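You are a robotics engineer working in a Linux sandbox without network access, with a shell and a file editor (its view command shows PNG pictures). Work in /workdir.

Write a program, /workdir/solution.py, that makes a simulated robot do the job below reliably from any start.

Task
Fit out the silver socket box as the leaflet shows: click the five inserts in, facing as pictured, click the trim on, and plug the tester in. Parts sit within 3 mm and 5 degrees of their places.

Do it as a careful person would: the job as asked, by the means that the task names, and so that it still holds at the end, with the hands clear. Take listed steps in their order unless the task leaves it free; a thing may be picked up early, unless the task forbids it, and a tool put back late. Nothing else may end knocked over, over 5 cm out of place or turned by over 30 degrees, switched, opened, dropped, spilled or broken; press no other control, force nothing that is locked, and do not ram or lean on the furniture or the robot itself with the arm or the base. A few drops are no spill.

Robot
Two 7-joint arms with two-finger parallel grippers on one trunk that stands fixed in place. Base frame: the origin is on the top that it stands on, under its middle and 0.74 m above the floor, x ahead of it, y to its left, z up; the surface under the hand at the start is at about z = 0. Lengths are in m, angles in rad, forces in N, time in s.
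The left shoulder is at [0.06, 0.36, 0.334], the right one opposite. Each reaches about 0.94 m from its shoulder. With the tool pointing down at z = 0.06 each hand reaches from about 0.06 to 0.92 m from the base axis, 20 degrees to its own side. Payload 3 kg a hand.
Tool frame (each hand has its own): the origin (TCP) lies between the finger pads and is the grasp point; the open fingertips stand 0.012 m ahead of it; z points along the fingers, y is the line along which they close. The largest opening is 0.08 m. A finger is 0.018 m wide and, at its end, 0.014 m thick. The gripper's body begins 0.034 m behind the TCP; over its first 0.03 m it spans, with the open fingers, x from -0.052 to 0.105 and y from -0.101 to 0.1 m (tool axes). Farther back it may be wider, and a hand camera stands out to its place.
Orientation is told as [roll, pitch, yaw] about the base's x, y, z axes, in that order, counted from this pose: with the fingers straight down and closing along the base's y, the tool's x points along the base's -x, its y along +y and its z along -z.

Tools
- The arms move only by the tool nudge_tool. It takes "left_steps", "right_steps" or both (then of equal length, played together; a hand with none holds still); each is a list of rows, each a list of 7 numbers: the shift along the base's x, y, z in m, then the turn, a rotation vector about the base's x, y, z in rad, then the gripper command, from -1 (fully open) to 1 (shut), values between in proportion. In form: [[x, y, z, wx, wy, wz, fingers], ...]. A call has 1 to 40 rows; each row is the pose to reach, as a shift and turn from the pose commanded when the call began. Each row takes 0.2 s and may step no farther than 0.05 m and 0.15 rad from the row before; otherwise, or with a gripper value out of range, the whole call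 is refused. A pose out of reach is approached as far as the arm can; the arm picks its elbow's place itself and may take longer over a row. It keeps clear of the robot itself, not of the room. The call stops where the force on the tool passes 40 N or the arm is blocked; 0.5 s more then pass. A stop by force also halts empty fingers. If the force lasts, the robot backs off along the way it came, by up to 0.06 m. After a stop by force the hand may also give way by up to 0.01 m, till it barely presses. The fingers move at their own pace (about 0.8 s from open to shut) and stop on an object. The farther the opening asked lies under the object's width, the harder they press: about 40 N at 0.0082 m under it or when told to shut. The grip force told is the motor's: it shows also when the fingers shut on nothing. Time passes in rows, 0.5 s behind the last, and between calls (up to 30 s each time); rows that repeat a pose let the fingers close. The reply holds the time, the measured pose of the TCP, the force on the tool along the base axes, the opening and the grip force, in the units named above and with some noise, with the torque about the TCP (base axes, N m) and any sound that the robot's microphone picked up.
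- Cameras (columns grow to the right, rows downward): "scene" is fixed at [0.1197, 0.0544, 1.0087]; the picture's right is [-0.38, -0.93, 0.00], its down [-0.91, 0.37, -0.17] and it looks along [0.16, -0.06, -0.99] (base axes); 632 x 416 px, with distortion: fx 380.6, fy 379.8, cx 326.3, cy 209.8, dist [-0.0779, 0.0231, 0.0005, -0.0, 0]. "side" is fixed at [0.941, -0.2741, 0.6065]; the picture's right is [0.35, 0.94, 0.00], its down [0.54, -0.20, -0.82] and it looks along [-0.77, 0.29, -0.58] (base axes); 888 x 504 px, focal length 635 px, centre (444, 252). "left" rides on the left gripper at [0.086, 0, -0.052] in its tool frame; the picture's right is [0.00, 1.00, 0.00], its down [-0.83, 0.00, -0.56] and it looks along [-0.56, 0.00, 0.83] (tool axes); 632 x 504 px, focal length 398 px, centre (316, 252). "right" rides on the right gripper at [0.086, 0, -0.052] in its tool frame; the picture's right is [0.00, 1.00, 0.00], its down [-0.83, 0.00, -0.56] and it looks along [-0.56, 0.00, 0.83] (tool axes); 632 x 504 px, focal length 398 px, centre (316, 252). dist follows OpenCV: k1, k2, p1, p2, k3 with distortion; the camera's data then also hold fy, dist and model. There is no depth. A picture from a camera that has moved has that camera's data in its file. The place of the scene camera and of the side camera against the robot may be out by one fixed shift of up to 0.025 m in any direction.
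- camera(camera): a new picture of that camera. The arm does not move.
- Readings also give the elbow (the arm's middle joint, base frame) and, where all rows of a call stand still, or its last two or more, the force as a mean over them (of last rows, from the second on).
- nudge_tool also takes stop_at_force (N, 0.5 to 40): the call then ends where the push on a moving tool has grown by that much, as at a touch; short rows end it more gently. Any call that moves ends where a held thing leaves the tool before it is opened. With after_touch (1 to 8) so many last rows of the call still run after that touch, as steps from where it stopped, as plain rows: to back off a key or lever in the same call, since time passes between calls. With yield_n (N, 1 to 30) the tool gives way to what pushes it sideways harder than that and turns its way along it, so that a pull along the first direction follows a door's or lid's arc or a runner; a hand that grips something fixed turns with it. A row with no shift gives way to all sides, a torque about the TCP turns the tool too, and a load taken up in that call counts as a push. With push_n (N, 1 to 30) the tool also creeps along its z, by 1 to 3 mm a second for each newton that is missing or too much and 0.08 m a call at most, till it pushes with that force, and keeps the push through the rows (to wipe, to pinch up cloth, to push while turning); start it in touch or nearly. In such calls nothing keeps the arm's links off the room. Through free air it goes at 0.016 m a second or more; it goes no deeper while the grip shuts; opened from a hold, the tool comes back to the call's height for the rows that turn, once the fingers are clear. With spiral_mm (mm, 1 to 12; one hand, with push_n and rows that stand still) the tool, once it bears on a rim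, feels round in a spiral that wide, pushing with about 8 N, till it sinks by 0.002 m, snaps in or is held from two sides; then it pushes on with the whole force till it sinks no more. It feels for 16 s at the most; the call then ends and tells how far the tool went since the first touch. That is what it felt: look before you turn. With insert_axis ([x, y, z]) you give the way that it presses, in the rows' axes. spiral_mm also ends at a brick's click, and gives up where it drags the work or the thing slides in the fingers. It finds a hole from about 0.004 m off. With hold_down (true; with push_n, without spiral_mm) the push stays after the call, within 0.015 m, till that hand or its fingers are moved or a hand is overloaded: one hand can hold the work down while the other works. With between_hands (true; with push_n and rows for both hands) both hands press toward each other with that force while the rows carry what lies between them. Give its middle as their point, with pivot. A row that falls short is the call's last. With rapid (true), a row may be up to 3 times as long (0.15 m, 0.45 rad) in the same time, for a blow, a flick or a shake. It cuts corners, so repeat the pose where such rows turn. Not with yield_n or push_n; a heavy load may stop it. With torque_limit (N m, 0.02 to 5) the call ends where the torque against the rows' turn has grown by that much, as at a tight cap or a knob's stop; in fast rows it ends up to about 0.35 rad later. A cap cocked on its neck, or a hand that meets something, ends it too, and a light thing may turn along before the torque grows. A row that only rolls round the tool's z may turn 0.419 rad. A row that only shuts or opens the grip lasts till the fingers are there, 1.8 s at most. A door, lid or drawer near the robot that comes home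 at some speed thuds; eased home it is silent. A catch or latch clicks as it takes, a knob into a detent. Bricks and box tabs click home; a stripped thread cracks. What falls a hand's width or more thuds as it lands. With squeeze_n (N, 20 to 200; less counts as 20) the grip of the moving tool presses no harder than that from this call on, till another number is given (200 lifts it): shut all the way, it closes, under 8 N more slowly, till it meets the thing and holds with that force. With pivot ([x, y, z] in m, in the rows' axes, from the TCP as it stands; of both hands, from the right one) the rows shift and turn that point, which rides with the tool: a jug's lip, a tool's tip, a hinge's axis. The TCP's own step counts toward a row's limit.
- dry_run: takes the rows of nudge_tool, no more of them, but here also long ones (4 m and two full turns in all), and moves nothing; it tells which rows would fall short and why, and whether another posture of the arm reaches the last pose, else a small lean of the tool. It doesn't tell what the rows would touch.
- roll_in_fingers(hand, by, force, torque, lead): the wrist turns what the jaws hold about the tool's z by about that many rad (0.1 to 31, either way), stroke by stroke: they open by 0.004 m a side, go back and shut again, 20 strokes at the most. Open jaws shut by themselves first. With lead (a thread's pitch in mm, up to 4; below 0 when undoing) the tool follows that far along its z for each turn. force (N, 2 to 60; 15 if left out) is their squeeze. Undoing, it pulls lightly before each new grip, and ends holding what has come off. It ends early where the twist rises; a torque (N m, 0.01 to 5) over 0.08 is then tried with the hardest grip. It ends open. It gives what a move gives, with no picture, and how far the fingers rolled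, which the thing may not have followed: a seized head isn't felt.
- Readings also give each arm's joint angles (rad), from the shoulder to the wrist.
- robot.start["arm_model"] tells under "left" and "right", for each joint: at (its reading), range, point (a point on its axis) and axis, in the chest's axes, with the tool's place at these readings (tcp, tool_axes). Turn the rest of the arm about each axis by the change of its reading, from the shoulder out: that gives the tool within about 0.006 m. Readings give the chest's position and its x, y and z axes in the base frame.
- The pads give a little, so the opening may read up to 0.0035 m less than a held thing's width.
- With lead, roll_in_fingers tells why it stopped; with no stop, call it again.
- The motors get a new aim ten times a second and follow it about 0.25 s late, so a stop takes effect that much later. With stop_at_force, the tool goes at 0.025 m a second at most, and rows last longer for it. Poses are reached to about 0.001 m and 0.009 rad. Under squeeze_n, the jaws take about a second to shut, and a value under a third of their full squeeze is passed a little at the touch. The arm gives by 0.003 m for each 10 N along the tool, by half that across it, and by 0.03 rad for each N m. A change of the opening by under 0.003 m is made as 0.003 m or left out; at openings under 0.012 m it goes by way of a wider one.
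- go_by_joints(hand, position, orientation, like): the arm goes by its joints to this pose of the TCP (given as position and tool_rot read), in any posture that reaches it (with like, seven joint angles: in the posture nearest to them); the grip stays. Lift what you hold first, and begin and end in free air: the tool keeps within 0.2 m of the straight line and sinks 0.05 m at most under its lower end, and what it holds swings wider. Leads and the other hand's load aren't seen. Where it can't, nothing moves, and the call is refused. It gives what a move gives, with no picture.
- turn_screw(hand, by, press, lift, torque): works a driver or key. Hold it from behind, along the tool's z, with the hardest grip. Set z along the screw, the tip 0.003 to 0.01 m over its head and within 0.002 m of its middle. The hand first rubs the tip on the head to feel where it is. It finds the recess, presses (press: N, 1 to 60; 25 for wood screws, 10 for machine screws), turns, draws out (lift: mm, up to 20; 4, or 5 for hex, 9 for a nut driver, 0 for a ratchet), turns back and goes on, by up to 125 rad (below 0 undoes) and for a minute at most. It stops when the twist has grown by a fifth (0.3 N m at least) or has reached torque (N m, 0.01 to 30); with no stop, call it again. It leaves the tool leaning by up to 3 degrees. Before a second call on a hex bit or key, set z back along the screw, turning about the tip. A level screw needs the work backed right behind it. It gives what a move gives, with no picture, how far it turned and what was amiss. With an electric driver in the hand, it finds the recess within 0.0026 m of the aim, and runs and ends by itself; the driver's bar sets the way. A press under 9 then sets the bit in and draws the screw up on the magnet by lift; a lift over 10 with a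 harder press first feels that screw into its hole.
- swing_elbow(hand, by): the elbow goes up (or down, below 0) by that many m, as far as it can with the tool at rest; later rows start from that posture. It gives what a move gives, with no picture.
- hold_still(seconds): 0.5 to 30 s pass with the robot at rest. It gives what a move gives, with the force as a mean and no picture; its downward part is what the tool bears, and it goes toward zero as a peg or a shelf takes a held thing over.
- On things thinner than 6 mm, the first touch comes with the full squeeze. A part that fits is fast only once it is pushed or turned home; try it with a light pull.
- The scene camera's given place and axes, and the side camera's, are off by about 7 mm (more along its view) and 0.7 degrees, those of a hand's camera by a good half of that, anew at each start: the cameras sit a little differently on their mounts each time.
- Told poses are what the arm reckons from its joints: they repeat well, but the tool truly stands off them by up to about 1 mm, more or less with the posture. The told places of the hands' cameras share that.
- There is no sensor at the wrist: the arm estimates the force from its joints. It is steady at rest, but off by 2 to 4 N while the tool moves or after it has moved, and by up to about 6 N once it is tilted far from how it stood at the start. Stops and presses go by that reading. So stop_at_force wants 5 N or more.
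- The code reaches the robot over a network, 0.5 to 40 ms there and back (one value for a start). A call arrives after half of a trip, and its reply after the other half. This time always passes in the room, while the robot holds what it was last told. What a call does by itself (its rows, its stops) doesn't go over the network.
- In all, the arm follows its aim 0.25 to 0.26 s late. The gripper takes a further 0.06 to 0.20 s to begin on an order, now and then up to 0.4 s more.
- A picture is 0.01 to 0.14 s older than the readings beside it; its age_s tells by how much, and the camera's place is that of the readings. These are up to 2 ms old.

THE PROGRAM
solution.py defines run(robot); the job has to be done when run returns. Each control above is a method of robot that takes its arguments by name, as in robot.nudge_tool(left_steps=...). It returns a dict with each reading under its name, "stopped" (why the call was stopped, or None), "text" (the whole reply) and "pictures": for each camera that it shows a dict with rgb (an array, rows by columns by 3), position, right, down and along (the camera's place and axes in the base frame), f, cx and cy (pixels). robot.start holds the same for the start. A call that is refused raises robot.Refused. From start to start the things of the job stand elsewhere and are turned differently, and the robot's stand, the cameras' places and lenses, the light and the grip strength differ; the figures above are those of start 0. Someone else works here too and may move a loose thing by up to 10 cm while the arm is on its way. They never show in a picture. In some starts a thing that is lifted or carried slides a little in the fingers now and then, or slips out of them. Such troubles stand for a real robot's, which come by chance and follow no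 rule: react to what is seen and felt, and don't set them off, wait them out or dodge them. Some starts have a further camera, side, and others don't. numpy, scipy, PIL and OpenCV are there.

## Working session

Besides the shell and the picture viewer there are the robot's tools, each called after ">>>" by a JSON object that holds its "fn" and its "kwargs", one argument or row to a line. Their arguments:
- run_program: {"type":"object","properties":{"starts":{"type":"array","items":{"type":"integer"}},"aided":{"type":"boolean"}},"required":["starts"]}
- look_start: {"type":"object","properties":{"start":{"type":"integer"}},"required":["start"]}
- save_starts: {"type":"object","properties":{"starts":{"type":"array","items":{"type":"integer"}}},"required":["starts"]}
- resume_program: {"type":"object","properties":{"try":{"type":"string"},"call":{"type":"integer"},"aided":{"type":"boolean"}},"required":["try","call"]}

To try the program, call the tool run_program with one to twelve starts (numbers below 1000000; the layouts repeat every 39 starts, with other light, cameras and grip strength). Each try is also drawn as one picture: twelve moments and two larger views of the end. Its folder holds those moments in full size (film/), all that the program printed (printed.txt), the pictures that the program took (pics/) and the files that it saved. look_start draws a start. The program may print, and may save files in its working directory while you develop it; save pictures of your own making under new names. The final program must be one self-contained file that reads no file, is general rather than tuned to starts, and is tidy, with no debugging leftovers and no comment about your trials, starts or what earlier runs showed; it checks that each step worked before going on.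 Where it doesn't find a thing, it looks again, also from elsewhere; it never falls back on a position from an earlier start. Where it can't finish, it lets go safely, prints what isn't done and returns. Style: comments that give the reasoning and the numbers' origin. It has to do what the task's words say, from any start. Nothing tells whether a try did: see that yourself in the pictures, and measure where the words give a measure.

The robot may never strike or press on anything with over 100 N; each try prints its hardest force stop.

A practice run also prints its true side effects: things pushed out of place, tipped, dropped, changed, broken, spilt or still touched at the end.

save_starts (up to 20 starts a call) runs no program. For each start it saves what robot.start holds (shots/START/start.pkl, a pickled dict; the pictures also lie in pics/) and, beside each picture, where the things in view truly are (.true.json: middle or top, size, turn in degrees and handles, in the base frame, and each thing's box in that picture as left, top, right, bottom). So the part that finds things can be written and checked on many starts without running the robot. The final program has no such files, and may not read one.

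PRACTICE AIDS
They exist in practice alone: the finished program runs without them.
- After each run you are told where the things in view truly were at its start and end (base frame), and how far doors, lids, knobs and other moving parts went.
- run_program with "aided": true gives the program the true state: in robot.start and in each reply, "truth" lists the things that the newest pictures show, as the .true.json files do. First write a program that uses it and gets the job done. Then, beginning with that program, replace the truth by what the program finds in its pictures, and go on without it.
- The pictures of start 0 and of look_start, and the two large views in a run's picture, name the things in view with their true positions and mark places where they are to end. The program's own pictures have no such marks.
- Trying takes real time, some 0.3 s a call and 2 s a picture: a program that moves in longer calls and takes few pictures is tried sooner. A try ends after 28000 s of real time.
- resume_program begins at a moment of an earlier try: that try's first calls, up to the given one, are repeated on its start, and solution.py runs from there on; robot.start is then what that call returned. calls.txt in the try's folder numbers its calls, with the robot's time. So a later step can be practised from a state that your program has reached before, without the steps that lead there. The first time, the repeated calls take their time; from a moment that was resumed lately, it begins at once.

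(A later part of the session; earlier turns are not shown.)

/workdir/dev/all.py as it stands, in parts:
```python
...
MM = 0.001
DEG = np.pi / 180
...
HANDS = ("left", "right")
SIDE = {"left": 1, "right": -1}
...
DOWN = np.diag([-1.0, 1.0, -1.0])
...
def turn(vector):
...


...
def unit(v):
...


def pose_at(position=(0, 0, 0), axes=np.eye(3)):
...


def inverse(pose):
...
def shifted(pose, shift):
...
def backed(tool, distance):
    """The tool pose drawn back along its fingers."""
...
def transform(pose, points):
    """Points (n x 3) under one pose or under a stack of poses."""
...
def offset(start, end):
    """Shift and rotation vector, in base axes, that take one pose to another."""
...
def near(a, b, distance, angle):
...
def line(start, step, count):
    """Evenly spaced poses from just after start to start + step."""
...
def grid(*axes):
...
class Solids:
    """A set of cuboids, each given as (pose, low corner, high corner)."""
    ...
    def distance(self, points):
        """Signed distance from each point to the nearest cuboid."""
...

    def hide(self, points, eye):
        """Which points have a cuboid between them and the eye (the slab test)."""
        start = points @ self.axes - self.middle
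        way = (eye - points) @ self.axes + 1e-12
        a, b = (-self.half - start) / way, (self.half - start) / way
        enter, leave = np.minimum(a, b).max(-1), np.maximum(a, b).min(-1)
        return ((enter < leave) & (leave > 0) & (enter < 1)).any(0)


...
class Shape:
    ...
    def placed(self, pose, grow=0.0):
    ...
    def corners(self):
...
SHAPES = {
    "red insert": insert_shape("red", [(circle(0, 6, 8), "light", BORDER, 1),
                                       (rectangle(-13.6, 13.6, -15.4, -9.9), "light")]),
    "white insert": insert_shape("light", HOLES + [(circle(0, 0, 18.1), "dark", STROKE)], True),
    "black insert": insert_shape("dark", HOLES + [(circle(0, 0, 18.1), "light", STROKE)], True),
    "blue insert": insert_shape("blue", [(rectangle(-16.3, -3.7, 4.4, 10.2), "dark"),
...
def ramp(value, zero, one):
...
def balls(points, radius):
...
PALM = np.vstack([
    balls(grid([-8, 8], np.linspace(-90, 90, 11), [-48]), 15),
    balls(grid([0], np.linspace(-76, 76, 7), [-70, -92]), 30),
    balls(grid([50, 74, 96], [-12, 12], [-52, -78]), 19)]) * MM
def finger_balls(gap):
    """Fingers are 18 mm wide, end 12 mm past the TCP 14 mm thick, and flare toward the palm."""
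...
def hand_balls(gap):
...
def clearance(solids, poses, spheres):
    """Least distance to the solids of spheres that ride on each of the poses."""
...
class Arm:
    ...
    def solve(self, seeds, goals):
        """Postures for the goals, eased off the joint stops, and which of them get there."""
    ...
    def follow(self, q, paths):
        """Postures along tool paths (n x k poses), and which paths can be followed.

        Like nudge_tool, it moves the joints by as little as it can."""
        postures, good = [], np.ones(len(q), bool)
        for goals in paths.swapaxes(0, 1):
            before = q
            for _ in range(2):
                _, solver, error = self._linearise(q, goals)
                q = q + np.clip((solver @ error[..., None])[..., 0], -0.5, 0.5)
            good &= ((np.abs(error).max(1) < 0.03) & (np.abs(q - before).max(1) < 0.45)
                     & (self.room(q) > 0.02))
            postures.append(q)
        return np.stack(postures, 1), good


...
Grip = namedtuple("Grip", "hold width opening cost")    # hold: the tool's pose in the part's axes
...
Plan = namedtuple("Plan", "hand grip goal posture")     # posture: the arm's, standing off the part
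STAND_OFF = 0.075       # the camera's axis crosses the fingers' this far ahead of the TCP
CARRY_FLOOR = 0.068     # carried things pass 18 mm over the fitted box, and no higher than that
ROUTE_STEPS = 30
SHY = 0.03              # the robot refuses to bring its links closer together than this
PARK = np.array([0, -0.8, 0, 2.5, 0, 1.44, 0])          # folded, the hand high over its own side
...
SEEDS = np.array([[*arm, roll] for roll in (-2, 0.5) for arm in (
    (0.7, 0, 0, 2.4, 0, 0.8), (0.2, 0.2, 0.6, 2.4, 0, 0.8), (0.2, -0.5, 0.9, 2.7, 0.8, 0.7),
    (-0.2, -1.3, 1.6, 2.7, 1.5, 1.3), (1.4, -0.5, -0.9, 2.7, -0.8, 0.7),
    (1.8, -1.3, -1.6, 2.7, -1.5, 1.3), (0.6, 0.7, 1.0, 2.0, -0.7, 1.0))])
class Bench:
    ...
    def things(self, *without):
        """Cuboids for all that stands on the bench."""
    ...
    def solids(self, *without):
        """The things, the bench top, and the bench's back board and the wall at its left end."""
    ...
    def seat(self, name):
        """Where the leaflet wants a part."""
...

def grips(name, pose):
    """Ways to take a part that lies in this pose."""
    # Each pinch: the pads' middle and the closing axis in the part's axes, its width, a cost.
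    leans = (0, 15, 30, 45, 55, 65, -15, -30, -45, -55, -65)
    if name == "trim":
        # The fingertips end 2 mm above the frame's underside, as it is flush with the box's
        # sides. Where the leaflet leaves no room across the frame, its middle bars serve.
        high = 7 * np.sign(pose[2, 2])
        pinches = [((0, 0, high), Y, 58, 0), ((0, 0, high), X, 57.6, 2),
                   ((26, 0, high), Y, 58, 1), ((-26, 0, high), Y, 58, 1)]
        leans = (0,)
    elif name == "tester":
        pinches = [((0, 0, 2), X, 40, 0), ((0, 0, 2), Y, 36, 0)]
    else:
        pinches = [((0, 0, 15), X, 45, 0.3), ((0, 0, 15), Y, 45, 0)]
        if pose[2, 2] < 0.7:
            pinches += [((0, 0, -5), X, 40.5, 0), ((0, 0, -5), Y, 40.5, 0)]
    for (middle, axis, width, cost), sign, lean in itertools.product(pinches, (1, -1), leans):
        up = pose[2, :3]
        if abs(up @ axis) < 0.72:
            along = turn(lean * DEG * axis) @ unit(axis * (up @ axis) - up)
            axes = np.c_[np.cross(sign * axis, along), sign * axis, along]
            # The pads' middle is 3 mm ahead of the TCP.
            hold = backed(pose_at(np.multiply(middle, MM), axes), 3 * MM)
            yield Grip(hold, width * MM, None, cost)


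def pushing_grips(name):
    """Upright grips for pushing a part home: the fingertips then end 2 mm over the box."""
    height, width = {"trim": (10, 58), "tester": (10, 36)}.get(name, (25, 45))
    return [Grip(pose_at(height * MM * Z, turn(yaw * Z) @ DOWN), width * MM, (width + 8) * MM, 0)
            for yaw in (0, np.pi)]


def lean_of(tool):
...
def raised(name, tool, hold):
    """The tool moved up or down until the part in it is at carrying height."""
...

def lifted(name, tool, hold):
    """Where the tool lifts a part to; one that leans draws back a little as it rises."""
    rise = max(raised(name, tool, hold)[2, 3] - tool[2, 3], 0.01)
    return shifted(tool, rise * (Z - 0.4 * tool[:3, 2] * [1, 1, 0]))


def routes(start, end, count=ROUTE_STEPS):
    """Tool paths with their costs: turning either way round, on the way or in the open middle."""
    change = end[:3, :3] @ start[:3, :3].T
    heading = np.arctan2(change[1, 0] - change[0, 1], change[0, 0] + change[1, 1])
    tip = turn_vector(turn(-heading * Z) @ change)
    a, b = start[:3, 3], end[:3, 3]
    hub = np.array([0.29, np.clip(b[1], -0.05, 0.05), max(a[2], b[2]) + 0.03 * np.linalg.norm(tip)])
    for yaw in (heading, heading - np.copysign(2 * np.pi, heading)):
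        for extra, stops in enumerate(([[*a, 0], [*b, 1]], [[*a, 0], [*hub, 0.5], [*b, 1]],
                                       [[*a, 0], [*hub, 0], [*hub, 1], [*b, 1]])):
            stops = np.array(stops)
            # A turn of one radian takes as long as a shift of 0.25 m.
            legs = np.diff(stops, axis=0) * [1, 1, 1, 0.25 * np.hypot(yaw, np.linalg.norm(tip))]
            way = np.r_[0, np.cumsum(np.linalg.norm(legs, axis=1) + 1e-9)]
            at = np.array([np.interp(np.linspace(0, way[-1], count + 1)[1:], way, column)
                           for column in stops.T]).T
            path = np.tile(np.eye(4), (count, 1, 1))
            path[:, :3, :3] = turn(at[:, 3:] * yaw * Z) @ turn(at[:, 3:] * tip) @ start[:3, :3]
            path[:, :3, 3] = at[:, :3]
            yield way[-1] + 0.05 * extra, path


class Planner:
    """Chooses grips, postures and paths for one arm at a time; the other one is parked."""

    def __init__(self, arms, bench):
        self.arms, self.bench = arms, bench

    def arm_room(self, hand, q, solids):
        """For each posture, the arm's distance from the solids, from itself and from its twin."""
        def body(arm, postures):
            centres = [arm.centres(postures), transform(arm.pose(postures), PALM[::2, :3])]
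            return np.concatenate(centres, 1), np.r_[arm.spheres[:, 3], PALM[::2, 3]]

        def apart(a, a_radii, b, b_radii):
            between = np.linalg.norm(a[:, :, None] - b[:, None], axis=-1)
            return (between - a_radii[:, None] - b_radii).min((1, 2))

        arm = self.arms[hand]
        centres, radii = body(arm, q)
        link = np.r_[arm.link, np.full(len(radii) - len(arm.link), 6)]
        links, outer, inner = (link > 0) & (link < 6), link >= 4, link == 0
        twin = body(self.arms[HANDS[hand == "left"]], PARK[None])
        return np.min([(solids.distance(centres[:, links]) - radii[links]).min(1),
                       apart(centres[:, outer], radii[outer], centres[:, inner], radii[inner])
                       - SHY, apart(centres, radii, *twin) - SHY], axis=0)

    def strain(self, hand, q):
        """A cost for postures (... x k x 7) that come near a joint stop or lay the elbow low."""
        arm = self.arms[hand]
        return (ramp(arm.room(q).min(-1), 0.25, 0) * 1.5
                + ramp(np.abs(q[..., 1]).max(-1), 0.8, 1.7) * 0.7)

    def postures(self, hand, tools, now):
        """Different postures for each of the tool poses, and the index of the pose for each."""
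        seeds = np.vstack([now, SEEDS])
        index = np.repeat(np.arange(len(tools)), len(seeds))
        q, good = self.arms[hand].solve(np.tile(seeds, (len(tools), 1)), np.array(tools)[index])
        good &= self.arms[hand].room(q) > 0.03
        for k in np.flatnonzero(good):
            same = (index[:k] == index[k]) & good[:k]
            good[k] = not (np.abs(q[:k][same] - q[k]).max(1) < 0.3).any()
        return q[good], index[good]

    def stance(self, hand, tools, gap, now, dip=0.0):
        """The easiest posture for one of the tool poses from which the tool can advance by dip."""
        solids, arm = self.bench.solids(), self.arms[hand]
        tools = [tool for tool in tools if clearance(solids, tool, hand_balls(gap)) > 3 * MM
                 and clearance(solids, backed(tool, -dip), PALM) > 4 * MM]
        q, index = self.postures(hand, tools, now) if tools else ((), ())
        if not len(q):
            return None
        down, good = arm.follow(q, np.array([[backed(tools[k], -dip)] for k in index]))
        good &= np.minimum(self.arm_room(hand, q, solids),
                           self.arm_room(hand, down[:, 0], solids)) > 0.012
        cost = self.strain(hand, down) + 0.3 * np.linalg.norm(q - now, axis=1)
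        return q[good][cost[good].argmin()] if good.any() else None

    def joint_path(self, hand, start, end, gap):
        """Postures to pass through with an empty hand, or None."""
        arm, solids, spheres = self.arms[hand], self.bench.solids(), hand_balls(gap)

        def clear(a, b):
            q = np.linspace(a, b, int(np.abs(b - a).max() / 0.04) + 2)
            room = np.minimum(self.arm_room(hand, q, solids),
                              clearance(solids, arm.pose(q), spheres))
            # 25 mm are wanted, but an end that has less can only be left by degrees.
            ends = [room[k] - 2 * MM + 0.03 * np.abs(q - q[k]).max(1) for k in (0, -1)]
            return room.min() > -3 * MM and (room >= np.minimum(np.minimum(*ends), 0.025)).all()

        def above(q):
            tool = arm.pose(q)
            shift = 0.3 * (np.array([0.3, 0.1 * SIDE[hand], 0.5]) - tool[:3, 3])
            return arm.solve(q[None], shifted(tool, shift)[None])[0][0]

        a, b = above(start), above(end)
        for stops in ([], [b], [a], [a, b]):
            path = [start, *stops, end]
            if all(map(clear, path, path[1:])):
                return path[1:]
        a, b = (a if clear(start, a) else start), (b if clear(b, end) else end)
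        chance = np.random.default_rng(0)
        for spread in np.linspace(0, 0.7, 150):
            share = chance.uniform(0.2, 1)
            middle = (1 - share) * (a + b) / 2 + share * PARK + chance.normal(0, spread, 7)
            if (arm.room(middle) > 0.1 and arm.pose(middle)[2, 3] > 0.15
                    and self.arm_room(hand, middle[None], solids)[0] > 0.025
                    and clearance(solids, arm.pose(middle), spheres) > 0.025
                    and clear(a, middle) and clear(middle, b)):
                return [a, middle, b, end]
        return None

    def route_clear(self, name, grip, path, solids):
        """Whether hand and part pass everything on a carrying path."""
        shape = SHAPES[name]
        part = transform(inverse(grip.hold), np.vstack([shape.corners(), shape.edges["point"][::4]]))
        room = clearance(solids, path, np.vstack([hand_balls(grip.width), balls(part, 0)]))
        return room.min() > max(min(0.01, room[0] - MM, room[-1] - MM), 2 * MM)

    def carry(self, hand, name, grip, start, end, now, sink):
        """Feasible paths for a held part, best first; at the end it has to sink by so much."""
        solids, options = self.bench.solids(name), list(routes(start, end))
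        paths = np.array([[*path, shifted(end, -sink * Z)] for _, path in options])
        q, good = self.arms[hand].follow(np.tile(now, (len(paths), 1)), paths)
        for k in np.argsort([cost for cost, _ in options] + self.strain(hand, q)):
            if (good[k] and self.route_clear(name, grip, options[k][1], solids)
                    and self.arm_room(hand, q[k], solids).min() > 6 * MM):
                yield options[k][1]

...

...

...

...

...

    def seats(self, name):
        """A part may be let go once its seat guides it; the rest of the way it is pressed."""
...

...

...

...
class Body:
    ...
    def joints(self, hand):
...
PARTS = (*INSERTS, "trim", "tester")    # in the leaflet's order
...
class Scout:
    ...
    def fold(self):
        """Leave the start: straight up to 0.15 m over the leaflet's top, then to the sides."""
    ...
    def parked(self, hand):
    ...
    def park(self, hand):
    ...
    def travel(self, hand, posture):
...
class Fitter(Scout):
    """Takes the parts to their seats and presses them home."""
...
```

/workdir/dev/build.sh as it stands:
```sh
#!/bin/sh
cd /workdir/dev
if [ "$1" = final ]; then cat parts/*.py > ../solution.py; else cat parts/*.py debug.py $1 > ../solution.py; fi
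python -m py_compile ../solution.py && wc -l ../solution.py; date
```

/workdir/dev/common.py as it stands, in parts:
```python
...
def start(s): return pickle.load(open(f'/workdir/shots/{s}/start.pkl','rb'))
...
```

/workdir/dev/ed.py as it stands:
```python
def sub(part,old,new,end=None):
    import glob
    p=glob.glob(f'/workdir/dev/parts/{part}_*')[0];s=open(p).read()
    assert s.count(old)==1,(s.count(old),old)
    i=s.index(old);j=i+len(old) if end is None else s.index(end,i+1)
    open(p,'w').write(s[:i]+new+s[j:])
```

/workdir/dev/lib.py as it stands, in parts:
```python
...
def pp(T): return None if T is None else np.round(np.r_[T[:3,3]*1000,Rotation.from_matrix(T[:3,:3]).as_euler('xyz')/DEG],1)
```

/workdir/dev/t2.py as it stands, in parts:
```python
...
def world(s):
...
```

```bash
cd /workdir/dev; cat > why2.py <<'E'
from t2 import *
np.set_printoptions(precision=2)
for a in sys.argv[1:]:
    s,k=a.split(':');arms,b,P=world(int(s))
    for n in PARTS:
        if n.startswith(k): break
        b.poses[n]=b.seat(n)
    pose=b.poses[n];around=b.solids(n);print(a,pp(pose),[x.shoulder for x in arms.values()])
    o=[]
    for g in grips(n,pose):
        t=pose@g.hold;way=np.array([backed(t,d) for d in (0,.01,.02,.035,.05,STAND_OFF)])
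        D=around.distance(transform(way,PALM[:,:3]))-PALM[:,3];i,j=np.unravel_index(D.argmin(),D.shape)
        o.append((-D.min(),f'lean {lean_of(t)/DEG:.0f} back {-t[:2,2]} cam {t[:2,0]} palm {D.min()*1000:.0f} at {i} {(transform(way[i],PALM[j:j+1,:3])[0]*1000).round()} {PALM[j,:3]*1000} fing {clearance(around,t,finger_balls(g.width+.006))*1000:.0f}'))
    for x in sorted(o)[:9]: print(x[1])
E
python why2.py 5:wh 2:bla 5:te 13:wh; python - <<'E'
from t2 import *
for s in range(28): print(s,start(s)['arm_model']['left']['point'][1],start(s)['chest position'],end=';')
E
```

```text
5:wh [ 191.  378.   19.    0.    0. -178.] [array([0.06, 0.36, 0.33]), array([ 0.06, -0.36,  0.33])]
lean 0 back [-0. -0.] cam [1.   0.03] palm 28 at 0 [202. 288.  85.] [  8.  90. -48.] fing 24
lean 15 back [0.26 0.01] cam [0.97 0.03] palm 5 at 0 [297. 394.  62.] [ 96. -12. -52.] fing 19
lean 15 back [-0.26 -0.01] cam [0.97 0.03] palm -0 at 2 [159. 428. 145.] [  0.   -50.67 -92.  ] fing 23
lean 45 back [0.71 0.02] cam [-0.71 -0.02] palm -1 at 0 [236. 290.  64.] [ -8. -90. -48.] fing 9
lean 55 back [0.82 0.03] cam [-0.57 -0.02] palm -8 at 0 [240. 290.  57.] [ -8. -90. -48.] fing 7
lean 30 back [0.5  0.02] cam [-0.87 -0.03] palm -14 at 0 [135. 388. 130.] [ 96.  12. -52.] fing 13
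lean 30 back [0.5  0.02] cam [0.87 0.03] palm -16 at 0 [301. 394.  34.] [ 96. -12. -52.] fing 13
lean 45 back [0.71 0.02] cam [0.71 0.02] palm -16 at 2 [296. 394.  35.] [ 74. -12. -52.] fing 9
lean 65 back [0.91 0.03] cam [-0.42 -0.01] palm -17 at 0 [244. 290.  48.] [ -8. -90. -48.] fing 6
2:bla [ 111.   -2.   19.    0.    0. -132.] [array([0.06, 0.36, 0.33]), array([ 0.06, -0.36,  0.33])]
lean 55 back [ 0.61 -0.55] cam [-0.43  0.38] palm 4 at 0 [182.   7.  57.] [ -8.  54. -48.] fing 7
lean 55 back [0.55 0.61] cam [-0.38 -0.43] palm 3 at 0 [209. -28.  57.] [ -8. -90. -48.] fing 5
lean 30 back [0.33 0.37] cam [0.58 0.64] palm 2 at 2 [201.  80.  51.] [ 96.  12. -52.] fing 16
lean 45 back [0.47 0.53] cam [-0.47 -0.53] palm -1 at 0 [ 93.  -4. 125.] [ 74.  12. -52.] fing 9
lean 45 back [ 0.53 -0.47] cam [-0.53  0.47] palm -1 at 0 [ 93.  -2. 125.] [ 74. -12. -52.] fing 11
lean 15 back [ 0.19 -0.17] cam [ 0.72 -0.65] palm -2 at 0 [ 91. -52. 105.] [  0.    50.67 -70.  ] fing 14
lean 30 back [ 0.37 -0.33] cam [ 0.64 -0.58] palm -5 at 2 [209. -74.  51.] [ 96. -12. -52.] fing 17
lean 65 back [ 0.67 -0.61] cam [-0.31  0.28] palm -6 at 0 [211.  10.  65.] [  0.  76. -70.] fing 2
lean 65 back [0.61 0.67] cam [-0.28 -0.31] palm -6 at 0 [212.  -4.  65.] [  0. -76. -70.] fing 0
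5:te [ 93.8   4.1  18.   90.    0.  -46. ] [array([0.06, 0.36, 0.33]), array([ 0.06, -0.36,  0.33])]
lean 30 back [0.36 0.35] cam [0.62 0.6 ] palm -1 at 0 [164.  88.  18.] [ 96. -12. -52.] fing 6
lean 65 back [0.65 0.63] cam [-0.3  -0.29] palm -8 at 0 [191. -28.  32.] [ -8. -90. -48.] fing 7
lean 55 back [0.59 0.57] cam [-0.41 -0.4 ] palm -13 at 0 [ 77.   4. 128.] [ 96.  12. -52.] fing 6
lean 15 back [0.19 0.18] cam [0.69 0.67] palm -16 at 0 [88. 34. 89.] [  0.   -25.33 -70.  ] fing 7
lean 45 back [0.51 0.49] cam [-0.51 -0.49] palm -20 at 0 [ 74.   2. 109.] [ 74.  12. -52.] fing 6
lean 45 back [0.51 0.49] cam [0.51 0.49] palm -30 at 0 [161.  85. -11.] [ 96. -12. -52.] fing 6
lean 0 back [-0. -0.] cam [-0.72 -0.69] palm -30 at 0 [75. 21. 91.] [  0.    25.33 -70.  ] fing 8
lean 0 back [-0. -0.] cam [0.72 0.69] palm -30 at 0 [75. 21. 91.] [  0.   -25.33 -70.  ] fing 8
lean 15 back [0.19 0.18] cam [-0.69 -0.67] palm -31 at 2 [ 63.  -9. 103.] [ 50.  12. -52.] fing 7
13:wh [ 194.  293.   19.    0.    0. -161.] [array([0.06, 0.36, 0.33]), array([ 0.06, -0.36,  0.33])]
lean 15 back [0.24 0.08] cam [0.91 0.31] palm 16 at 0 [231. 249.  81.] [  8.  54. -48.] fing 1
lean 30 back [ 0.16 -0.47] cam [-0.28  0.82] palm 15 at 0 [222. 268.  74.] [ -8.  18. -48.] fing 16
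lean 0 back [-0. -0.] cam [0.95 0.33] palm 9 at 0 [169. 365. 107.] [  0. -76. -70.] fing 5
lean 15 back [ 0.08 -0.24] cam [-0.31  0.91] palm 8 at 0 [157. 363. 112.] [ 96. -12. -52.] fing 20
lean 45 back [ 0.23 -0.67] cam [-0.23  0.67] palm 2 at 0 [225. 259.  64.] [ -8.  18. -48.] fing 9
lean 45 back [0.67 0.23] cam [-0.67 -0.23] palm -1 at 0 [263. 221.  64.] [ -8. -90. -48.] fing -7
lean 15 back [ 0.08 -0.24] cam [ 0.31 -0.91] palm -3 at 0 [240. 196.  62.] [ 96. -12. -52.] fing 20
lean 30 back [0.47 0.16] cam [0.82 0.28] palm -4 at 0 [303. 318.  34.] [ 96.  12. -52.] fing -3
lean 0 back [-0. -0.] cam [-0.95 -0.33] palm -4 at 0 [143. 288.  89.] [ 50.  12. -52.] fing 5
0 [0.06, 0.36, 0.0] [0.0, 0.0001, 0.3342];1 [0.06, 0.36, 0.0] [-0.0, -0.0001, 0.334];2 [0.06, 0.36, 0.0] [0.0001, 0.0, 0.3339];3 [0.06, 0.36, 0.0] [0.0, -0.0, 0.3342];4 [0.06, 0.36, 0.0] [-0.0002, -0.0001, 0.3342];5 [0.06, 0.36, 0.0] [0.0001, 0.0001, 0.3341];6 [0.06, 0.36, 0.0] [-0.0, 0.0001, 0.334];7 [0.06, 0.36, 0.0] [-0.0, 0.0001, 0.3342];8 [0.06, 0.36, 0.0] [-0.0, 0.0, 0.3341];9 [0.06, 0.36, 0.0] [0.0001, 0.0001, 0.3339];10 [0.06, 0.36, 0.0] [-0.0, -0.0, 0.334];11 [0.06, 0.36, 0.0] [-0.0001, 0.0, 0.3341];12 [0.06, 0.36, 0.0] [0.0, 0.0001, 0.3339];13 [0.06, 0.36, 0.0] [-0.0, -0.0001, 0.3341];14 [0.06, 0.36, 0.0] [0.0001, 0.0001, 0.3338];15 [0.06, 0.36, 0.0] [0.0001, -0.0001, 0.334];16 [0.06, 0.36, 0.0] [0.0, -0.0001, 0.3341];17 [0.06, 0.36, 0.0] [0.0001, -0.0, 0.3341];18 [0.06, 0.36, 0.0] [-0.0001, 0.0002, 0.334];19 [0.06, 0.36, 0.0] [0.0001, -0.0, 0.334];20 [0.06, 0.36, 0.0] [-0.0001, 0.0002, 0.334];21 [0.06, 0.36, 0.0] [0.0001, 0.0001, 0.3341];22 [0.06, 0.36, 0.0] [0.0001, -0.0002, 0.334];23 [0.06, 0.36, 0.0] [-0.0001, -0.0, 0.3342];24 [0.06, 0.36, 0.0] [-0.0001, 0.0, 0.334];25 [0.06, 0.36, 0.0] [-0.0,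 0.0002, 0.3339];26 [0.06, 0.36, 0.0] [-0.0, -0.0001, 0.3342];27 [0.06, 0.36, 0.0] [0.0, -0.0001, 0.334];
```

```bash
cd /workdir/dev; cp -r parts parts_v1; python - <<'E'
from ed import sub
sub('e','def grips(name, pose):','''def pinches(name):
    """Each pinch: closing axis, width, cost, and places for the pads' middle, the best first."""
    if name == "trim":
        # The fingertips end 2 mm above the frame's underside, as it is flush with the box's
        # sides. Where there is no room across the frame, its middle bars serve.
        return [(Y, 58, 0, grid((0, 26, -26, 52, -52), [0], [7])), (X, 57.6, 2, grid([0], [0], [7]))]
    if name == "tester":
        return [(X, 40, 0, grid([0], (0, 8, -8), (2, 9, -7))),
                (Y, 36, 0, grid((0, 9, -9), [0], (2, 9, -7))),
                (Z, 35, 2, grid((0, 9, -9), (13, 16, -13, -16), [0]))]
    along = (0, 11, -11)
    return [(Y, 45, 0, grid(along, [0], (17, 22))), (X, 45, 0.3, grid([0], along, (17, 22))),
            (Y, 40.7, 1, grid(along, [0], (-4, -12))), (X, 40.7, 1, grid([0], along, (-4, -12))),
            (Z, 38, 3, grid(along, along, [0]))]


def grips(name, pose):
    """Ways to take a part that lies in this pose."""
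    up = pose[2, :3]
    leans = (0, 15, -15) if name == "trim" else (0, *range(15, 70, 10), *range(-15, -70, -10))
    for (axis, width, cost, middles), sign, lean in itertools.product(pinches(name), (1, -1), leans):
        if abs(up @ axis) < 0.72:
            along = turn(lean * DEG * axis) @ unit(axis * (up @ axis) - up)
            axes = np.c_[np.cross(sign * axis, along), sign * axis, along]
            for middle in middles * MM:
                # The pads' middle is 3 mm ahead of the TCP.
                yield Grip(backed(pose_at(middle, axes), 3 * MM), width * MM, None,
                           cost + min(150 * np.linalg.norm(middle - middles[0] * MM), 2)
                           + 20 * np.linalg.norm(middle[:2]))


''','def pushing_grips')
sub('e','def lifted(name, tool, hold):','''def lifts(name, tool, hold):
    """Tool paths to carrying height: straight up or, after the first 10 mm, slanting any way."""
    rise = max(raised(name, tool, hold)[2, 3] - tool[2, 3] - 0.01, 0.005) * Z
    free = shifted(tool, 0.01 * Z)
    slants = [0 * X, *(length * turn(k * np.pi / 4 * Z) @ X for length in (0.03, 0.08) for k in range(8))]
    return np.array([[tool, free, *line(free, np.r_[rise + slant, 0, 0, 0], 5)] for slant in slants])


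''','def routes(')
sub('e','class Planner:','''class Planner:
    """Chooses grips, postures and paths for one arm at a time; the other one is parked."""

    def __init__(self, arms, bench):
        self.arms, self.bench = arms, bench
        self.refused = {hand: [] for hand in HANDS}     # postures that the robot would not take
        self.chance = np.random.default_rng(0)

    def spare(self, hand, q, solids):
        """For each posture, the arm's room to the solids, itself, its twin and its joint stops."""
        def body(arm, postures):
            centres = [arm.centres(postures), transform(arm.pose(postures), PALM[::2, :3])]
            return np.concatenate(centres, 1), np.r_[arm.spheres[:, 3], PALM[::2, 3]]

        def apart(a, a_radii, b, b_radii):
            between = np.linalg.norm(a[:, :, None] - b[:, None], axis=-1)
            return (between - a_radii[:, None] - b_radii).min((1, 2)) - SHY

        arm, flat = self.arms[hand], q.reshape(-1, 7)
        centres, radii = body(arm, flat)
        link = np.r_[arm.link, np.full(len(radii) - len(arm.link), 6)]
        links, outer, inner = (link > 0) & (link < 6), link >= 4, link == 0
        room = np.min([(solids.distance(centres[:, links]) - radii[links]).min(1),
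                       apart(centres[:, outer], radii[outer], centres[:, inner], radii[inner]),
                       apart(centres[:, ~inner], radii[~inner],
                             *body(self.arms[HANDS[hand == "left"]], PARK[None])),
                       0.15 * arm.room(flat)], axis=0)
        for posture in self.refused[hand]:
            room[np.abs(flat - posture).max(1) < 0.15] = -0.1
        return room.reshape(q.shape[:-1])

    def strain(self, hand, q):
        """A cost for postures (... x k x 7) that come near a joint stop or lay the elbow low."""
        arm = self.arms[hand]
        return (ramp(arm.room(q).min(-1), 0.25, 0) * 1.5
                + ramp(np.abs(q[..., 1]).max(-1), 0.8, 1.7) * 0.7)

    def stances(self, hand, tools, now, back=0.0):
        """The ways for an arm to reach the tool poses from that far back along the fingers."""
        if not len(tools):
            return []
        arm, seeds = self.arms[hand], np.vstack([now, SEEDS])
        index = np.repeat(np.arange(len(tools)), len(seeds))
        q, good = arm.solve(np.tile(seeds, (len(tools), 1)), np.array(tools)[index])
        for k in np.flatnonzero(good):
            same = (index[:k] == index[k]) & good[:k]
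            good[k] = not (np.abs(q[:k][same] - q[k]).max(1) < 0.3).any()
        q, index = q[good], index[good]
        if not len(q):
            return []
        q, good = arm.follow(q, np.array([[backed(tools[k], d) for d in np.linspace(0, back, 4)]
                                          for k in index]))
        room = self.spare(hand, q, self.bench.solids()).min(1)
        cost = (self.strain(hand, q) + ramp(room, 0.025, AMPLE)
                + 0.2 * np.linalg.norm(q[:, -1] - now, axis=1))
        return [Stance(cost[k], hand, index[k], q[k, -1], q[k, 0])
                for k in np.flatnonzero(good & (room > AMPLE))]

    def joint_path(self, hand, start, end, gap):
        """Postures to pass through with an empty hand, or None.

        Two trees of straight legs grow from the ends toward random postures until they meet."""
        arm, solids, spheres = self.arms[hand], self.bench.solids(), hand_balls(gap)

        def room(q):
            return np.minimum(self.spare(hand, q, solids), clearance(solids, arm.pose(q), spheres))

        def farthest(a, b):
            q = np.linspace(a, b, int(np.abs(b - a).max() / 0.04) + 2)
            # 25 mm are wanted, but an end that has less can only be left by degrees.
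            wanted = (at_ends - 2 * MM + 0.02 * np.abs(q[:, None] - ends).max(2)).min(1)
            return q[np.cumprod(room(q[1:]) >= np.minimum(wanted[1:], 0.025)).sum()]

        def grow(tree, target):
            branch = min(tree, key=lambda path: np.linalg.norm(path[-1] - target))
            reached = farthest(branch[-1], target)
            arrived = np.allclose(reached, target)
            tree.append([*branch, reached if arrived else 0.8 * reached + 0.2 * branch[-1]])
            return arrived

        def above(q):
            tool = arm.pose(q)
            shift = 0.3 * (np.array([0.3, 0.1 * SIDE[hand], 0.5]) - tool[:3, 3])
            return arm.solve(q[None], shifted(tool, shift)[None])[0][0]

        ends = np.array([start, end])
        at_ends, trees = room(ends), ([[start]], [[end]])
        if grow(trees[0], end):
            return [end]
        for k in range(300):
            middle = self.chance.dirichlet((1, 1, 1)) @ np.array([start, end, PARK])
            target = above(ends[k]) if k < 2 else middle + self.chance.normal(0, 0.2 + k / 300, 7)
            grow(trees[k % 2], np.clip(target, arm.low, arm.high))
            if grow(trees[1 - k % 2], trees[k % 2][-1][-1]):
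                break
        else:
            return None
        rest, path = trees[0][-1][1:] + trees[1][-1][::-1], [start]
        while rest:
            skip = next(k for k in reversed(range(len(rest)))
                        if not k or np.allclose(farthest(path[-1], rest[k]), rest[k]))
            path, rest = [*path, rest[skip]], rest[skip + 1:]
        return path[1:]

    def passing(self, name, grip, path):
        """Along a tool path, the room of the hand and that of the part in it."""
        shape = SHAPES[name]
        part = transform(inverse(grip.hold), np.vstack([shape.corners(), shape.edges["point"][::3]]))
        return np.array([clearance(self.bench.solids(name), path, hand_balls(grip.width)),
                         clearance(Solids(self.bench.things(name)), path, balls(part, 0))])

    def lift(self, hand, name, grip, take, now, margin):
        """The plainest clear path up for a part just taken, and the posture at its end."""
        paths = lifts(name, take, grip.hold)
        if self.passing(name, grip, take)[1] < -3 * MM:
            paths = paths[:1]       # it sits inside something
        q, good = self.arms[hand].follow(np.tile(now, (len(paths), 1)), paths[:, 2::2])
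        spare = self.spare(hand, q, self.bench.solids(name)).min(1)
        cost = np.linalg.norm(paths[:, -1, :2, 3] - take[:2, 3], axis=1) - 4 * np.minimum(spare, 0.02)
        for k in np.argsort(cost):
            if good[k] and spare[k] > margin:
                room = self.passing(name, grip, paths[k])
                if (room > np.minimum(room[:, :1] - MM, margin)).all():
                    return paths[k], q[k, -1]
        return None, None

    def carry(self, hand, name, grip, take, now, ends, margin):
        """The cheapest way to take a part to one of the ends: cost, goal and tool path, or None."""
        up, now = self.lift(hand, name, grip, take, now, margin)
        if up is None:
            return None
        options, solids = [], self.bench.solids(name)
        for cost, goal, release in ends:
            over = raised(name, release, grip.hold)
            down = [*line(over, offset(over, release), 2), backed(release, 0.03), backed(release, 0.06)]
            options += [(cost + length, goal, np.array([*route, *down]))
                        for length, route in routes(up[-1], over)]
        costs, goals, paths = zip(*options)
        q, good = self.arms[hand].follow(np.tile(now, (len(paths), 1)), np.array(paths))
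        costs = costs + self.strain(hand, q)
        for k in sorted(np.flatnonzero(good), key=costs.item):
            if self.spare(hand, q[k], solids).min() > margin:
                room = self.passing(name, grip, paths[k][:ROUTE_STEPS]).min(0)
                if room.min() > max(min(margin + 4 * MM, room[0] - MM, room[-1] - MM), margin / 2):
                    return costs[k], goals[k], np.array([*up, *paths[k][:ROUTE_STEPS]])
        return None

    def takeable(self, name, pose, candidates, margin):
        """Those of the grips that have room, each with the opening that leaves most of it."""
        around = self.bench.solids(name).near(pose[:3, 3], 0.25)
        beside = Solids(self.bench.things(name)).near(pose[:3, 3], 0.15)
        itself = Solids(SHAPES[name].placed(pose))
        for grip in candidates:
            tool = pose @ grip.hold
            way = np.array([backed(tool, d) for d in (0, 0.01, 0.02, 0.035, 0.05, STAND_OFF)])
            if (lean_of(tool) > 70 * DEG
                    or clearance(itself, way[:3], hand_balls(grip.width + 3 * MM)).min() < 0
                    or clearance(around, way, PALM).min() < margin / 2
                    or clearance(around, tool, finger_balls(grip.width)) < margin / 10):
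                continue
            room, opening = max(
                (min(clearance(beside, way, finger_balls(grip.width + 2 * play)).min(), play),
                 grip.width + 2 * play) for play in MM * np.array([2, 3, 5, 8]))
            if room > margin / 6:
                cost = grip.cost + 3 * ramp(room, 5 * MM, MM) + 2 * lean_of(tool) ** 2
                yield grip._replace(opening=opening, cost=cost + lean_of(tool))

    def ends(self, name, grip, goals, margin):
        """For each goal at which the hand can open: a cost, the goal, and the lowest tool pose."""
        goals = [goal for goal in goals if lean_of(goal.pose @ grip.hold) < 62 * DEG]
        if not goals:
            return []
        solids, rises = self.bench.solids(name), np.unique(np.linspace(0, goals[0].slack, 10))
        tools = np.array([[shifted(goal.pose @ grip.hold, rise * Z) for rise in rises] for goal in goals])
        fingers = np.vstack([finger_balls(grip.width), finger_balls(grip.width + 8 * MM)])
        free = ((clearance(solids, tools, fingers) > margin / 12)
                & (clearance(solids, tools, PALM) > margin / 2))
        return [(goal.cost + 3 * lean_of(row[0]) ** 2 + 20 * rises[ok.argmax()], goal, row[ok.argmax()])
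                for goal, row, ok in zip(goals, tools, free) if ok.any()]

    def transfer(self, name, pose, goals, now, barred=()):
        """A good way to bring a part from its pose to one of the goals in one grip, or None."""
        candidates = sorted(self.takeable(name, pose, grips(name, pose), AMPLE), key=lambda g: g.cost)
        pairs = ((grip, self.ends(name, grip, goals, AMPLE)) for grip in candidates)
        pairs, tried = (pair for pair in pairs if pair[1]), []
        while batch := list(itertools.islice(pairs, 12)):
            takes, found = [pose @ grip.hold for grip, _ in batch], []
            # Of each grip's ends only the nearest few are played through.
            ends = [sorted(((end[0] + np.linalg.norm(offset(take, end[2]) * PACES), end) for end in some),
                           key=lambda pair: pair[0])[:8] for take, (_, some) in zip(takes, batch)]
            stances = [stance for hand in HANDS for stance in self.stances(hand, takes, now[hand], STAND_OFF)
                       if not any(hand == other and near(takes[stance.index], tool, 0.015, 8 * DEG)
                                  for other, tool in barred)]
            stances.sort(key=lambda s: s.cost + batch[s.index][0].cost + ends[s.index][0][0])
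            for cost, hand, k, posture, there in stances:
                if sum(hand == h and np.abs(there - q).max() < 0.15 for h, q in tried) >= 2 - bool(found):
                    continue
                tried.append((hand, there))
                grip = batch[k][0]
                way = self.carry(hand, name, grip, takes[k], there, [end for _, end in ends[k]], AMPLE)
                if way:
                    found.append((cost + grip.cost + way[0], Plan(hand, grip, way[1], posture)))
                if len(found) == 4:
                    break
            if found:
                return min(found, key=lambda pair: pair[0])[1]
        return None

''','    def seats(self, name):')
sub('e','STAND_OFF = 0.075','Stance = namedtuple("Stance", "cost hand index posture there")  # postures: standing off, and there\nAMPLE = 0.01            # the room that a plan must leave, so that small surprises do not upset it\nSCANT = 0.002           # the room that is enough once the hand is there\nPACES = np.array([1, 1, 1, 0.25, 0.25, 0.25])           # a radian takes as long as 0.25 m\nSTAND_OFF = 0.075')
sub('e','''            # A turn of one radian takes as long as a shift of 0.25 m.
            legs = np.diff(stops, axis=0) * [1, 1, 1, 0.25 * np.hypot(yaw, np.linalg.norm(tip))]''','''            legs = np.diff(stops, axis=0) * PACES[:4] * [1, 1, 1, np.hypot(yaw, np.linalg.norm(tip))]''')
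sub('a','    def hide(self, points, eye):','''    def near(self, point, radius):
        """Only the cuboids within the radius of the point."""
        beyond = np.abs(point @ self.axes - self.middle[:, 0]) - self.half[:, 0]
        return Solids(itertools.compress(self.cuboids, beyond.max(1) < radius))

    def hide(self, points, eye):''')
sub('d','''            good &= ((np.abs(error).max(1) < 0.03) & (np.abs(q - before).max(1) < 0.45)
                     & (self.room(q) > 0.02))''','''            good &= (np.abs(error).max(1) < 0.03) & (np.abs(q - before).max(1) < 0.45)
            good &= self.room(q) > 0''')
E
cat > all2.sh <<'E'
#!/bin/sh
cd /workdir/dev; export OMP_NUM_THREADS=1 OPENBLAS_NUM_THREADS=1
python ${1:-t2.py} $(seq 0 2 ${2:-27}) > o1.txt 2>&1 &
python ${1:-t2.py} $(seq 1 2 ${2:-27}) > o2.txt 2>&1; wait; cat o1.txt o2.txt | sort -n
E
chmod +x all2.sh; python --version; timeout 560 ./all2.sh
```

```text
Python 3.13.15
0 red :r0/0  whit:l0/0  blac:l15/15+  blue:r0/0+  gree:r15/15  trim:r0/0  test:r0/0 l45/45  7s
1 red :r0/0  whit:r0/0  blac:l0/0+  blue:r0/0+  gree:r0/0  trim:r0/0  test:r45/45  4s
2 red :l15/15+  whit:r0/0+  blac:l15/15  blue:r0/0  gree:r0/0  trim:l0/0  test:l45/45  5s
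3 red :l0/0  whit:r0/0+  blac:l35/35  blue:r0/0  gree:l0/0  trim:l0/0tight  test:l45/45  4s
4 red :r0/0+  whit:r15/15  blac:l15/15+  blue:r0/0+  gree:r0/0  trim:r0/0  test:l0/0 r55/35  6s
5 red :r15/15  whit:NONE blac:r0/0  blue:r0/0+  gree:r15/15+  trim:r0/0  test:NONE 6s
6 red :l0/0+  whit:r0/0  blac:l15/15+  blue:r35/35  gree:l0/0  trim:r0/0  test:l35/35 r65/25  11s
7 red :r15/15  whit:r0/0++  blac:l0/0+  blue:r0/0+  gree:r0/0  trim:r0/0  test:r45/45  5s
8 red :r0/0  whit:l0/0  blac:r0/0  blue:r0/0  gree:r25/25  trim:l0/0  test:l0/0+ l45/45  6s
9 red :l15/15+  whit:r0/0  blac:l0/0  blue:l0/0  gree:r15/15  trim:r0/0  test:l25/25 r65/25  9s
10 red :r15/15  whit:r0/0+  blac:l15/15  blue:l0/0  gree:r15/15 l15/15  trim:l0/0  test:l45/45  13s
11 red :l0/0  whit:l0/0  blac:r0/0  blue:r0/0  gree:r15/15  trim:l15/15  test:r25/52  4s
12 red :l15/15  whit:r0/0  blac:l0/0  blue:r45/45 r0/0+  gree:r0/0+  trim:r0/0+  test:r35/35 l65/25  17s
13 red :r0/0+  whit:r15/15  blac:r15/15  blue:l35/35  gree:r0/0  trim:r0/0  test:r0/0 r45/45  7s
14 red :l0/0  whit:r0/0  blac:l15/15  blue:r15/15  gree:r15/15+  trim:r0/0 r0/0++  test:l45/45  5s
15 red :r15/15  whit:r0/0  blac:l0/0  blue:r0/0  gree:l15/15  trim:r0/0  test:r15/15 r65/25  9s
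16 red :r0/0  whit:r25/25++  blac:l15/15  blue:r0/0+  gree:r15/15+  trim:r0/0  test:r45/45  5s
17 red :l0/0  whit:r0/0  blac:r0/0  blue:r0/0  gree:l0/0  trim:r0/0  test:l15/15 l45/45  6s
18 red :l15/15+  whit:r15/15  blac:r0/0  blue:r15/15+  gree:r15/15+  trim:r0/0  test:l0/0 l55/35  9s
19 red :r0/0  whit:r0/0  blac:l0/0  blue:r15/15+  gree:r15/15+  trim:r0/0  test:l15/15 r55/35  11s
20 red :l15/15  whit:r0/0+  blac:l0/0+  blue:r0/0  gree:r15/15+  trim:l0/0  test:r65/25  5s
21 red :r0/0  whit:l45/45  blac:r0/0  blue:r0/0+  gree:r0/0+  trim:l0/0  test:l0/0+ r55/35  9s
22 red :r15/15  whit:r0/0  blac:r0/0  blue:r0/0  gree:r0/0+  trim:r0/0  test:l0/0 r55/35  7s
23 red :r0/0  whit:r0/0+  blac:l0/0+  blue:r25/25+  gree:l45/45  trim:l0/0  test:l45/45  4s
24 red :l0/0+  whit:r0/0  blac:r15/15  blue:r0/0+  gree:r35/35  trim:l0/0  test:l0/0 r45/45  8s
25 red :r15/15  whit:r15/15+  blac:r0/0  blue:l15/15  gree:r15/15  trim:r0/0  test:r0/0 r45/45  8s
26 red :l15/15  whit:r0/0  blac:l0/0  blue:l0/0  gree:r0/0  trim:r0/0  test:r55/35  3s
27 red :l0/0  whit:l15/15  blac:r15/15  blue:l0/0  gree:r15/15  trim:l0/0  test:l0/31+  4s
```

```bash
cd /workdir/dev; cat > why.py <<'E'
from t2 import *
np.set_printoptions(precision=2)
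def why(arms,b,P,n):
    pose=b.poses[n];print('---',n,pp(pose))
    G=list(grips(n,pose));ok=list(P.takeable(n,pose,G,AMPLE));print(len(G),'grips',len(ok),'takeable',len(list(P.takeable(n,pose,G,SCANT))))
    solids=b.solids(n)
    for g in sorted(ok,key=lambda g:g.cost)[::len(ok)//14+1]:
        t=pose@g.hold;w=f'lean {lean_of(t)/DEG:.0f} back {-t[:2,2]} cam {t[:2,0]} {(g.hold[:3,3]*1000).round()}'
        for h in HANDS:
            q,good=arms[h].solve(SEEDS,np.array([t]*len(SEEDS)));q=q[good]
            if len(q):
                r=P.spare(h,q,solids);S=P.stances(h,[t],PARK,STAND_OFF)
                w+=f' | {h[0]} spare {r.max()*1000:.0f} stances {len(S)} lifts {sum(P.lift(h,n,g,t,s.there,AMPLE)[0] is not None for s in S)}'
        print(w)
if __name__=='__main__':
  for a in sys.argv[1:]:
    s,k=a.split(':');arms,b,P=world(int(s))
    for n in PARTS:
        if n.startswith(k): why(arms,b,P,n);break
        b.poses[n]=b.seat(n)
E
python why.py 5:wh 5:te; python why2.py 5:te
```

```text
--- white insert [ 191.  378.   19.    0.    0. -178.]
624 grips 18 takeable 23
lean 0 back [-0. -0.] cam [1.   0.03] [ 0.  0. 20.] | l spare -16 stances 0 lifts 0 | r spare -30 stances 0 lifts 0
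lean 0 back [-0. -0.] cam [1.   0.03] [ 0.  0. 25.] | r spare -32 stances 0 lifts 0
lean 0 back [-0. -0.] cam [1.   0.03] [11.  0. 20.] | r spare -35 stances 0 lifts 0
lean 0 back [-0. -0.] cam [1.   0.03] [11.  0. 25.] | r spare -37 stances 0 lifts 0
lean 15 back [-0.26 -0.01] cam [0.97 0.03] [-10.   0.  20.] | r spare -63 stances 0 lifts 0
lean 15 back [0.26 0.01] cam [0.97 0.03] [-12.   0.  20.] | r spare -3 stances 0 lifts 0
lean 15 back [0.26 0.01] cam [0.97 0.03] [10.  0. 25.] | r spare -18 stances 0 lifts 0
lean 45 back [0.71 0.02] cam [-0.71 -0.02] [-2.  0. 24.] | l spare -11 stances 0 lifts 0 | r spare -12 stances 0 lifts 0
lean 35 back [0.57 0.02] cam [-0.82 -0.03] [-13.   0.  24.] | l spare -19 stances 0 lifts 0 | r spare -19 stances 0 lifts 0
--- tester [ 93.8   4.1  18.   90.    0.  -46. ]
546 grips 1 takeable 5
lean 65 back [ 0.63 -0.65] cam [-0.29  0.3 ] [12. 17.  0.] | l spare 19 stances 2 lifts 2 | r spare 19 stances 6 lifts 6
5:te [ 93.8   4.1  18.   90.    0.  -46. ] [array([0.06, 0.36, 0.33]), array([ 0.06, -0.36,  0.33])]
lean 65 back [ 0.63 -0.65] cam [-0.29  0.3 ] palm 6 at 1 [206.  18.  53.] [ -8.  90. -48.] fing 23
lean 25 back [0.3  0.29] cam [0.65 0.63] palm 5 at 0 [103.  49.  84.] [  0.   -25.33 -70.  ] fing 7
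lean 25 back [0.3  0.29] cam [0.65 0.63] palm 5 at 0 [103.  49.  92.] [  0.   -25.33 -70.  ] fing 15
lean 65 back [ 0.63 -0.65] cam [-0.29  0.3 ] palm 4 at 1 [206.  18.  50.] [ -8.  90. -48.] fing 20
lean 65 back [ 0.63 -0.65] cam [-0.29  0.3 ] palm 4 at 0 [ 98. -18. 124.] [ 74. -12. -52.] fing 19
lean 65 back [ 0.63 -0.65] cam [-0.29  0.3 ] palm 4 at 0 [ 98. -18. 121.] [ 74. -12. -52.] fing 19
lean 65 back [0.65 0.63] cam [-0.3  -0.29] palm 0 at 0 [191. -28.  40.] [ -8. -90. -48.] fing 15
lean 25 back [0.3  0.29] cam [0.65 0.63] palm 0 at 0 [170.  94.  19.] [ 96. -12. -52.] fing -1
lean 55 back [ 0.57 -0.59] cam [-0.4   0.41] palm -0 at 0 [ 93. -13. 126.] [ 74. -12. -52.] fing 22
```

```bash
cd /workdir/dev; cat > probe.py <<'E'

def _run(robot):
    f=Fitter(robot);f.fold();b=f.body;R=b.robot.r;P=f.planner
    np.set_printoptions(precision=2)
    for h in HANDS:
        a=f.arms[h]
        for lean,yaw in ((45,0),(55,-50),(15,180),(45,-90)):
            ax=turn(yaw*DEG*Z)@turn(lean*DEG*Y*(1 if yaw!=180 else -1))@DOWN
            d=turn((yaw if yaw!=180 else 0)*DEG*Z)@X
            T=pose_at(np.array([.06,.36,.05])+.25*d,ax)
            S=sorted(P.stances(h,[shifted(T,.1*Z)],PARK),key=lambda s:s.cost)
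            if not S: print(h,lean,yaw,'no stance');continue
            try: f.travel(h,S[0].posture)
            except Trouble as e: print(e);continue
            cur=b.tool(h);rs=np.arange(.25,.07,-.005)
            poses=[shifted(T,(r-.25)*d) for r in rs]
            r=R.dry_run(**{h+'_steps':[[*offset(cur,p),-1] for p in poses]})
            print(h,lean,yaw,r['text'][:700])
            q,good=a.follow(b.joints(h)[None],np.array([[*line(cur,offset(cur,T),4),*poses]]))
            print('  spare',(P.spare(h,q[0,4:],Solids([]))*1000).round().astype(int).tolist())
            print('  hand',(clearance(Solids(f.bench.trunk),np.array(poses),PALM)*1000).round().astype(int).tolist())
        f.park(h)
E
./build.sh probe.py
```

```text
1887 ../solution.py
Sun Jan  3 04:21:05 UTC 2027
```

>>> {"fn": "run_program", "kwargs": {
  "starts": [10],
  "aided": true
}}

```text
start 10: the program ran to its end; ended at 27 s after 16 calls; force stops 0; side effects: none; picture: runs/022_start10/film.png
truly, at the start (base frame, m): red breaker insert middle [0.419, -0.475, 0.019], turned 47.0 degrees; white socket insert middle [0.161, 0.052, 0.019], turned 106.0 degrees; black socket insert middle [0.177, -0.199, 0.019], turned -68.0 degrees; blue charger insert middle [0.461, 0.201, 0.019], turned 131.0 degrees; green network insert middle [0.207, 0.241, 0.019], turned 15.0 degrees; black trim frame middle [0.422, -0.014, 0.016], turned -104.0 degrees; yellow socket tester middle [0.356, -0.352, 0.018], turned -161.0 degrees; socket box leaflet middle [0.64, -0.178, 0.133], turned -95.0 degrees; trim rest middle [0.422, -0.014, 0.006], turned -104.0 degrees; tester stand middle [0.245, -0.345, 0.013], turned -90.0 degrees
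truly, at the end (base frame, m): red breaker insert middle [0.419, -0.475, 0.019], turned 47.0 degrees; white socket insert middle [0.161, 0.052, 0.019], turned 106.0 degrees; black socket insert middle [0.177, -0.199, 0.019], turned -68.0 degrees; blue charger insert middle [0.461, 0.201, 0.019], turned 131.0 degrees; green network insert middle [0.207, 0.241, 0.019], turned 15.0 degrees; black trim frame middle [0.422, -0.014, 0.016], turned -104.0 degrees; yellow socket tester middle [0.356, -0.352, 0.018], turned -161.0 degrees; tester stand middle [0.245, -0.345, 0.013], turned -90.0 degrees
left 45 0 left hand would fall short: row 26, 27, 28, 29, 30, 31, 32, 33, 34, 35, 36 (row 26: the arm would meet the robot's body; short by 0.005 m and 0.0 rad; no clear posture reaches the last pose from here)
  spare [61, 58, 56, 54, 51, 49, 47, 44, 42, 40, 38, 35, 33, 31, 29, 26, 24, 21, 16, 11, 6, 1, -4, -9, -14, -19, -24, -29, -33, -38, -43, -48, -53, -58, -63, -67]
  hand [131, 126, 121, 116, 111, 106, 101, 96, 91, 86, 81, 76, 71, 66, 61, 56, 51, 47, 42, 37, 32, 27, 23, 18, 13, 9, 5, 1, -2, -4, -5, -10, -15, -20, -25, -30]
left 55 -50 left hand would fall short: row 30, 31, 32, 33, 34, 35, 36 (row 30: the arm would meet the robot's body; short by 0.007 m and 0.0 rad; no clear posture reaches the last pose from here)
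  spare [80, 78, 75, 73, 71, 68, 66, 63, 61, 59, 56, 54, 52, 50, 47, 45, 43, 40, 35, 30, 25, 20, 15, 10, 5, 0, -5, -10, -15, -20, -24, -29, -34, -39, -44, -49]
  hand [98, 97, 97, 96, 96, 96, 95, 90, 85, 80, 76, 71, 66, 61, 56, 51, 46, 42, 37, 32, 28, 23, 19, 14, 10, 7, 3, 1, -4, -9, -14, -18, -19, -19, -21, -25]
the left arm was held up
left 45 -90 no stance
right 45 0 no stance
right 55 -50 right hand would fall short: row 30, 31, 32, 33, 34, 35, 36 (row 30: the arm would meet the robot's body; short by 0.007 m and 0.0 rad; no clear posture reaches the last pose from here)
  spare [124, 119, 114, 109, 104, 99, 94, 89, 84, 79, 74, 69, 65, 60, 55, 50, 45, 40, 35, 30, 25, 20, 15, 10, 5, 0, -5, -10, -15, -20, -24, -29, -34, -39, -44, -49]
  hand [98, 97, 97, 96, 96, 96, 95, 90, 85, 80, 76, 71, 66, 61, 56, 51, 46, 42, 37, 32, 28, 23, 19, 14, 10, 7, 3, 1, -4, -9, -14, -18, -19, -19, -21, -25]
right 15 180 no stance
right 45 -90 no stance
```

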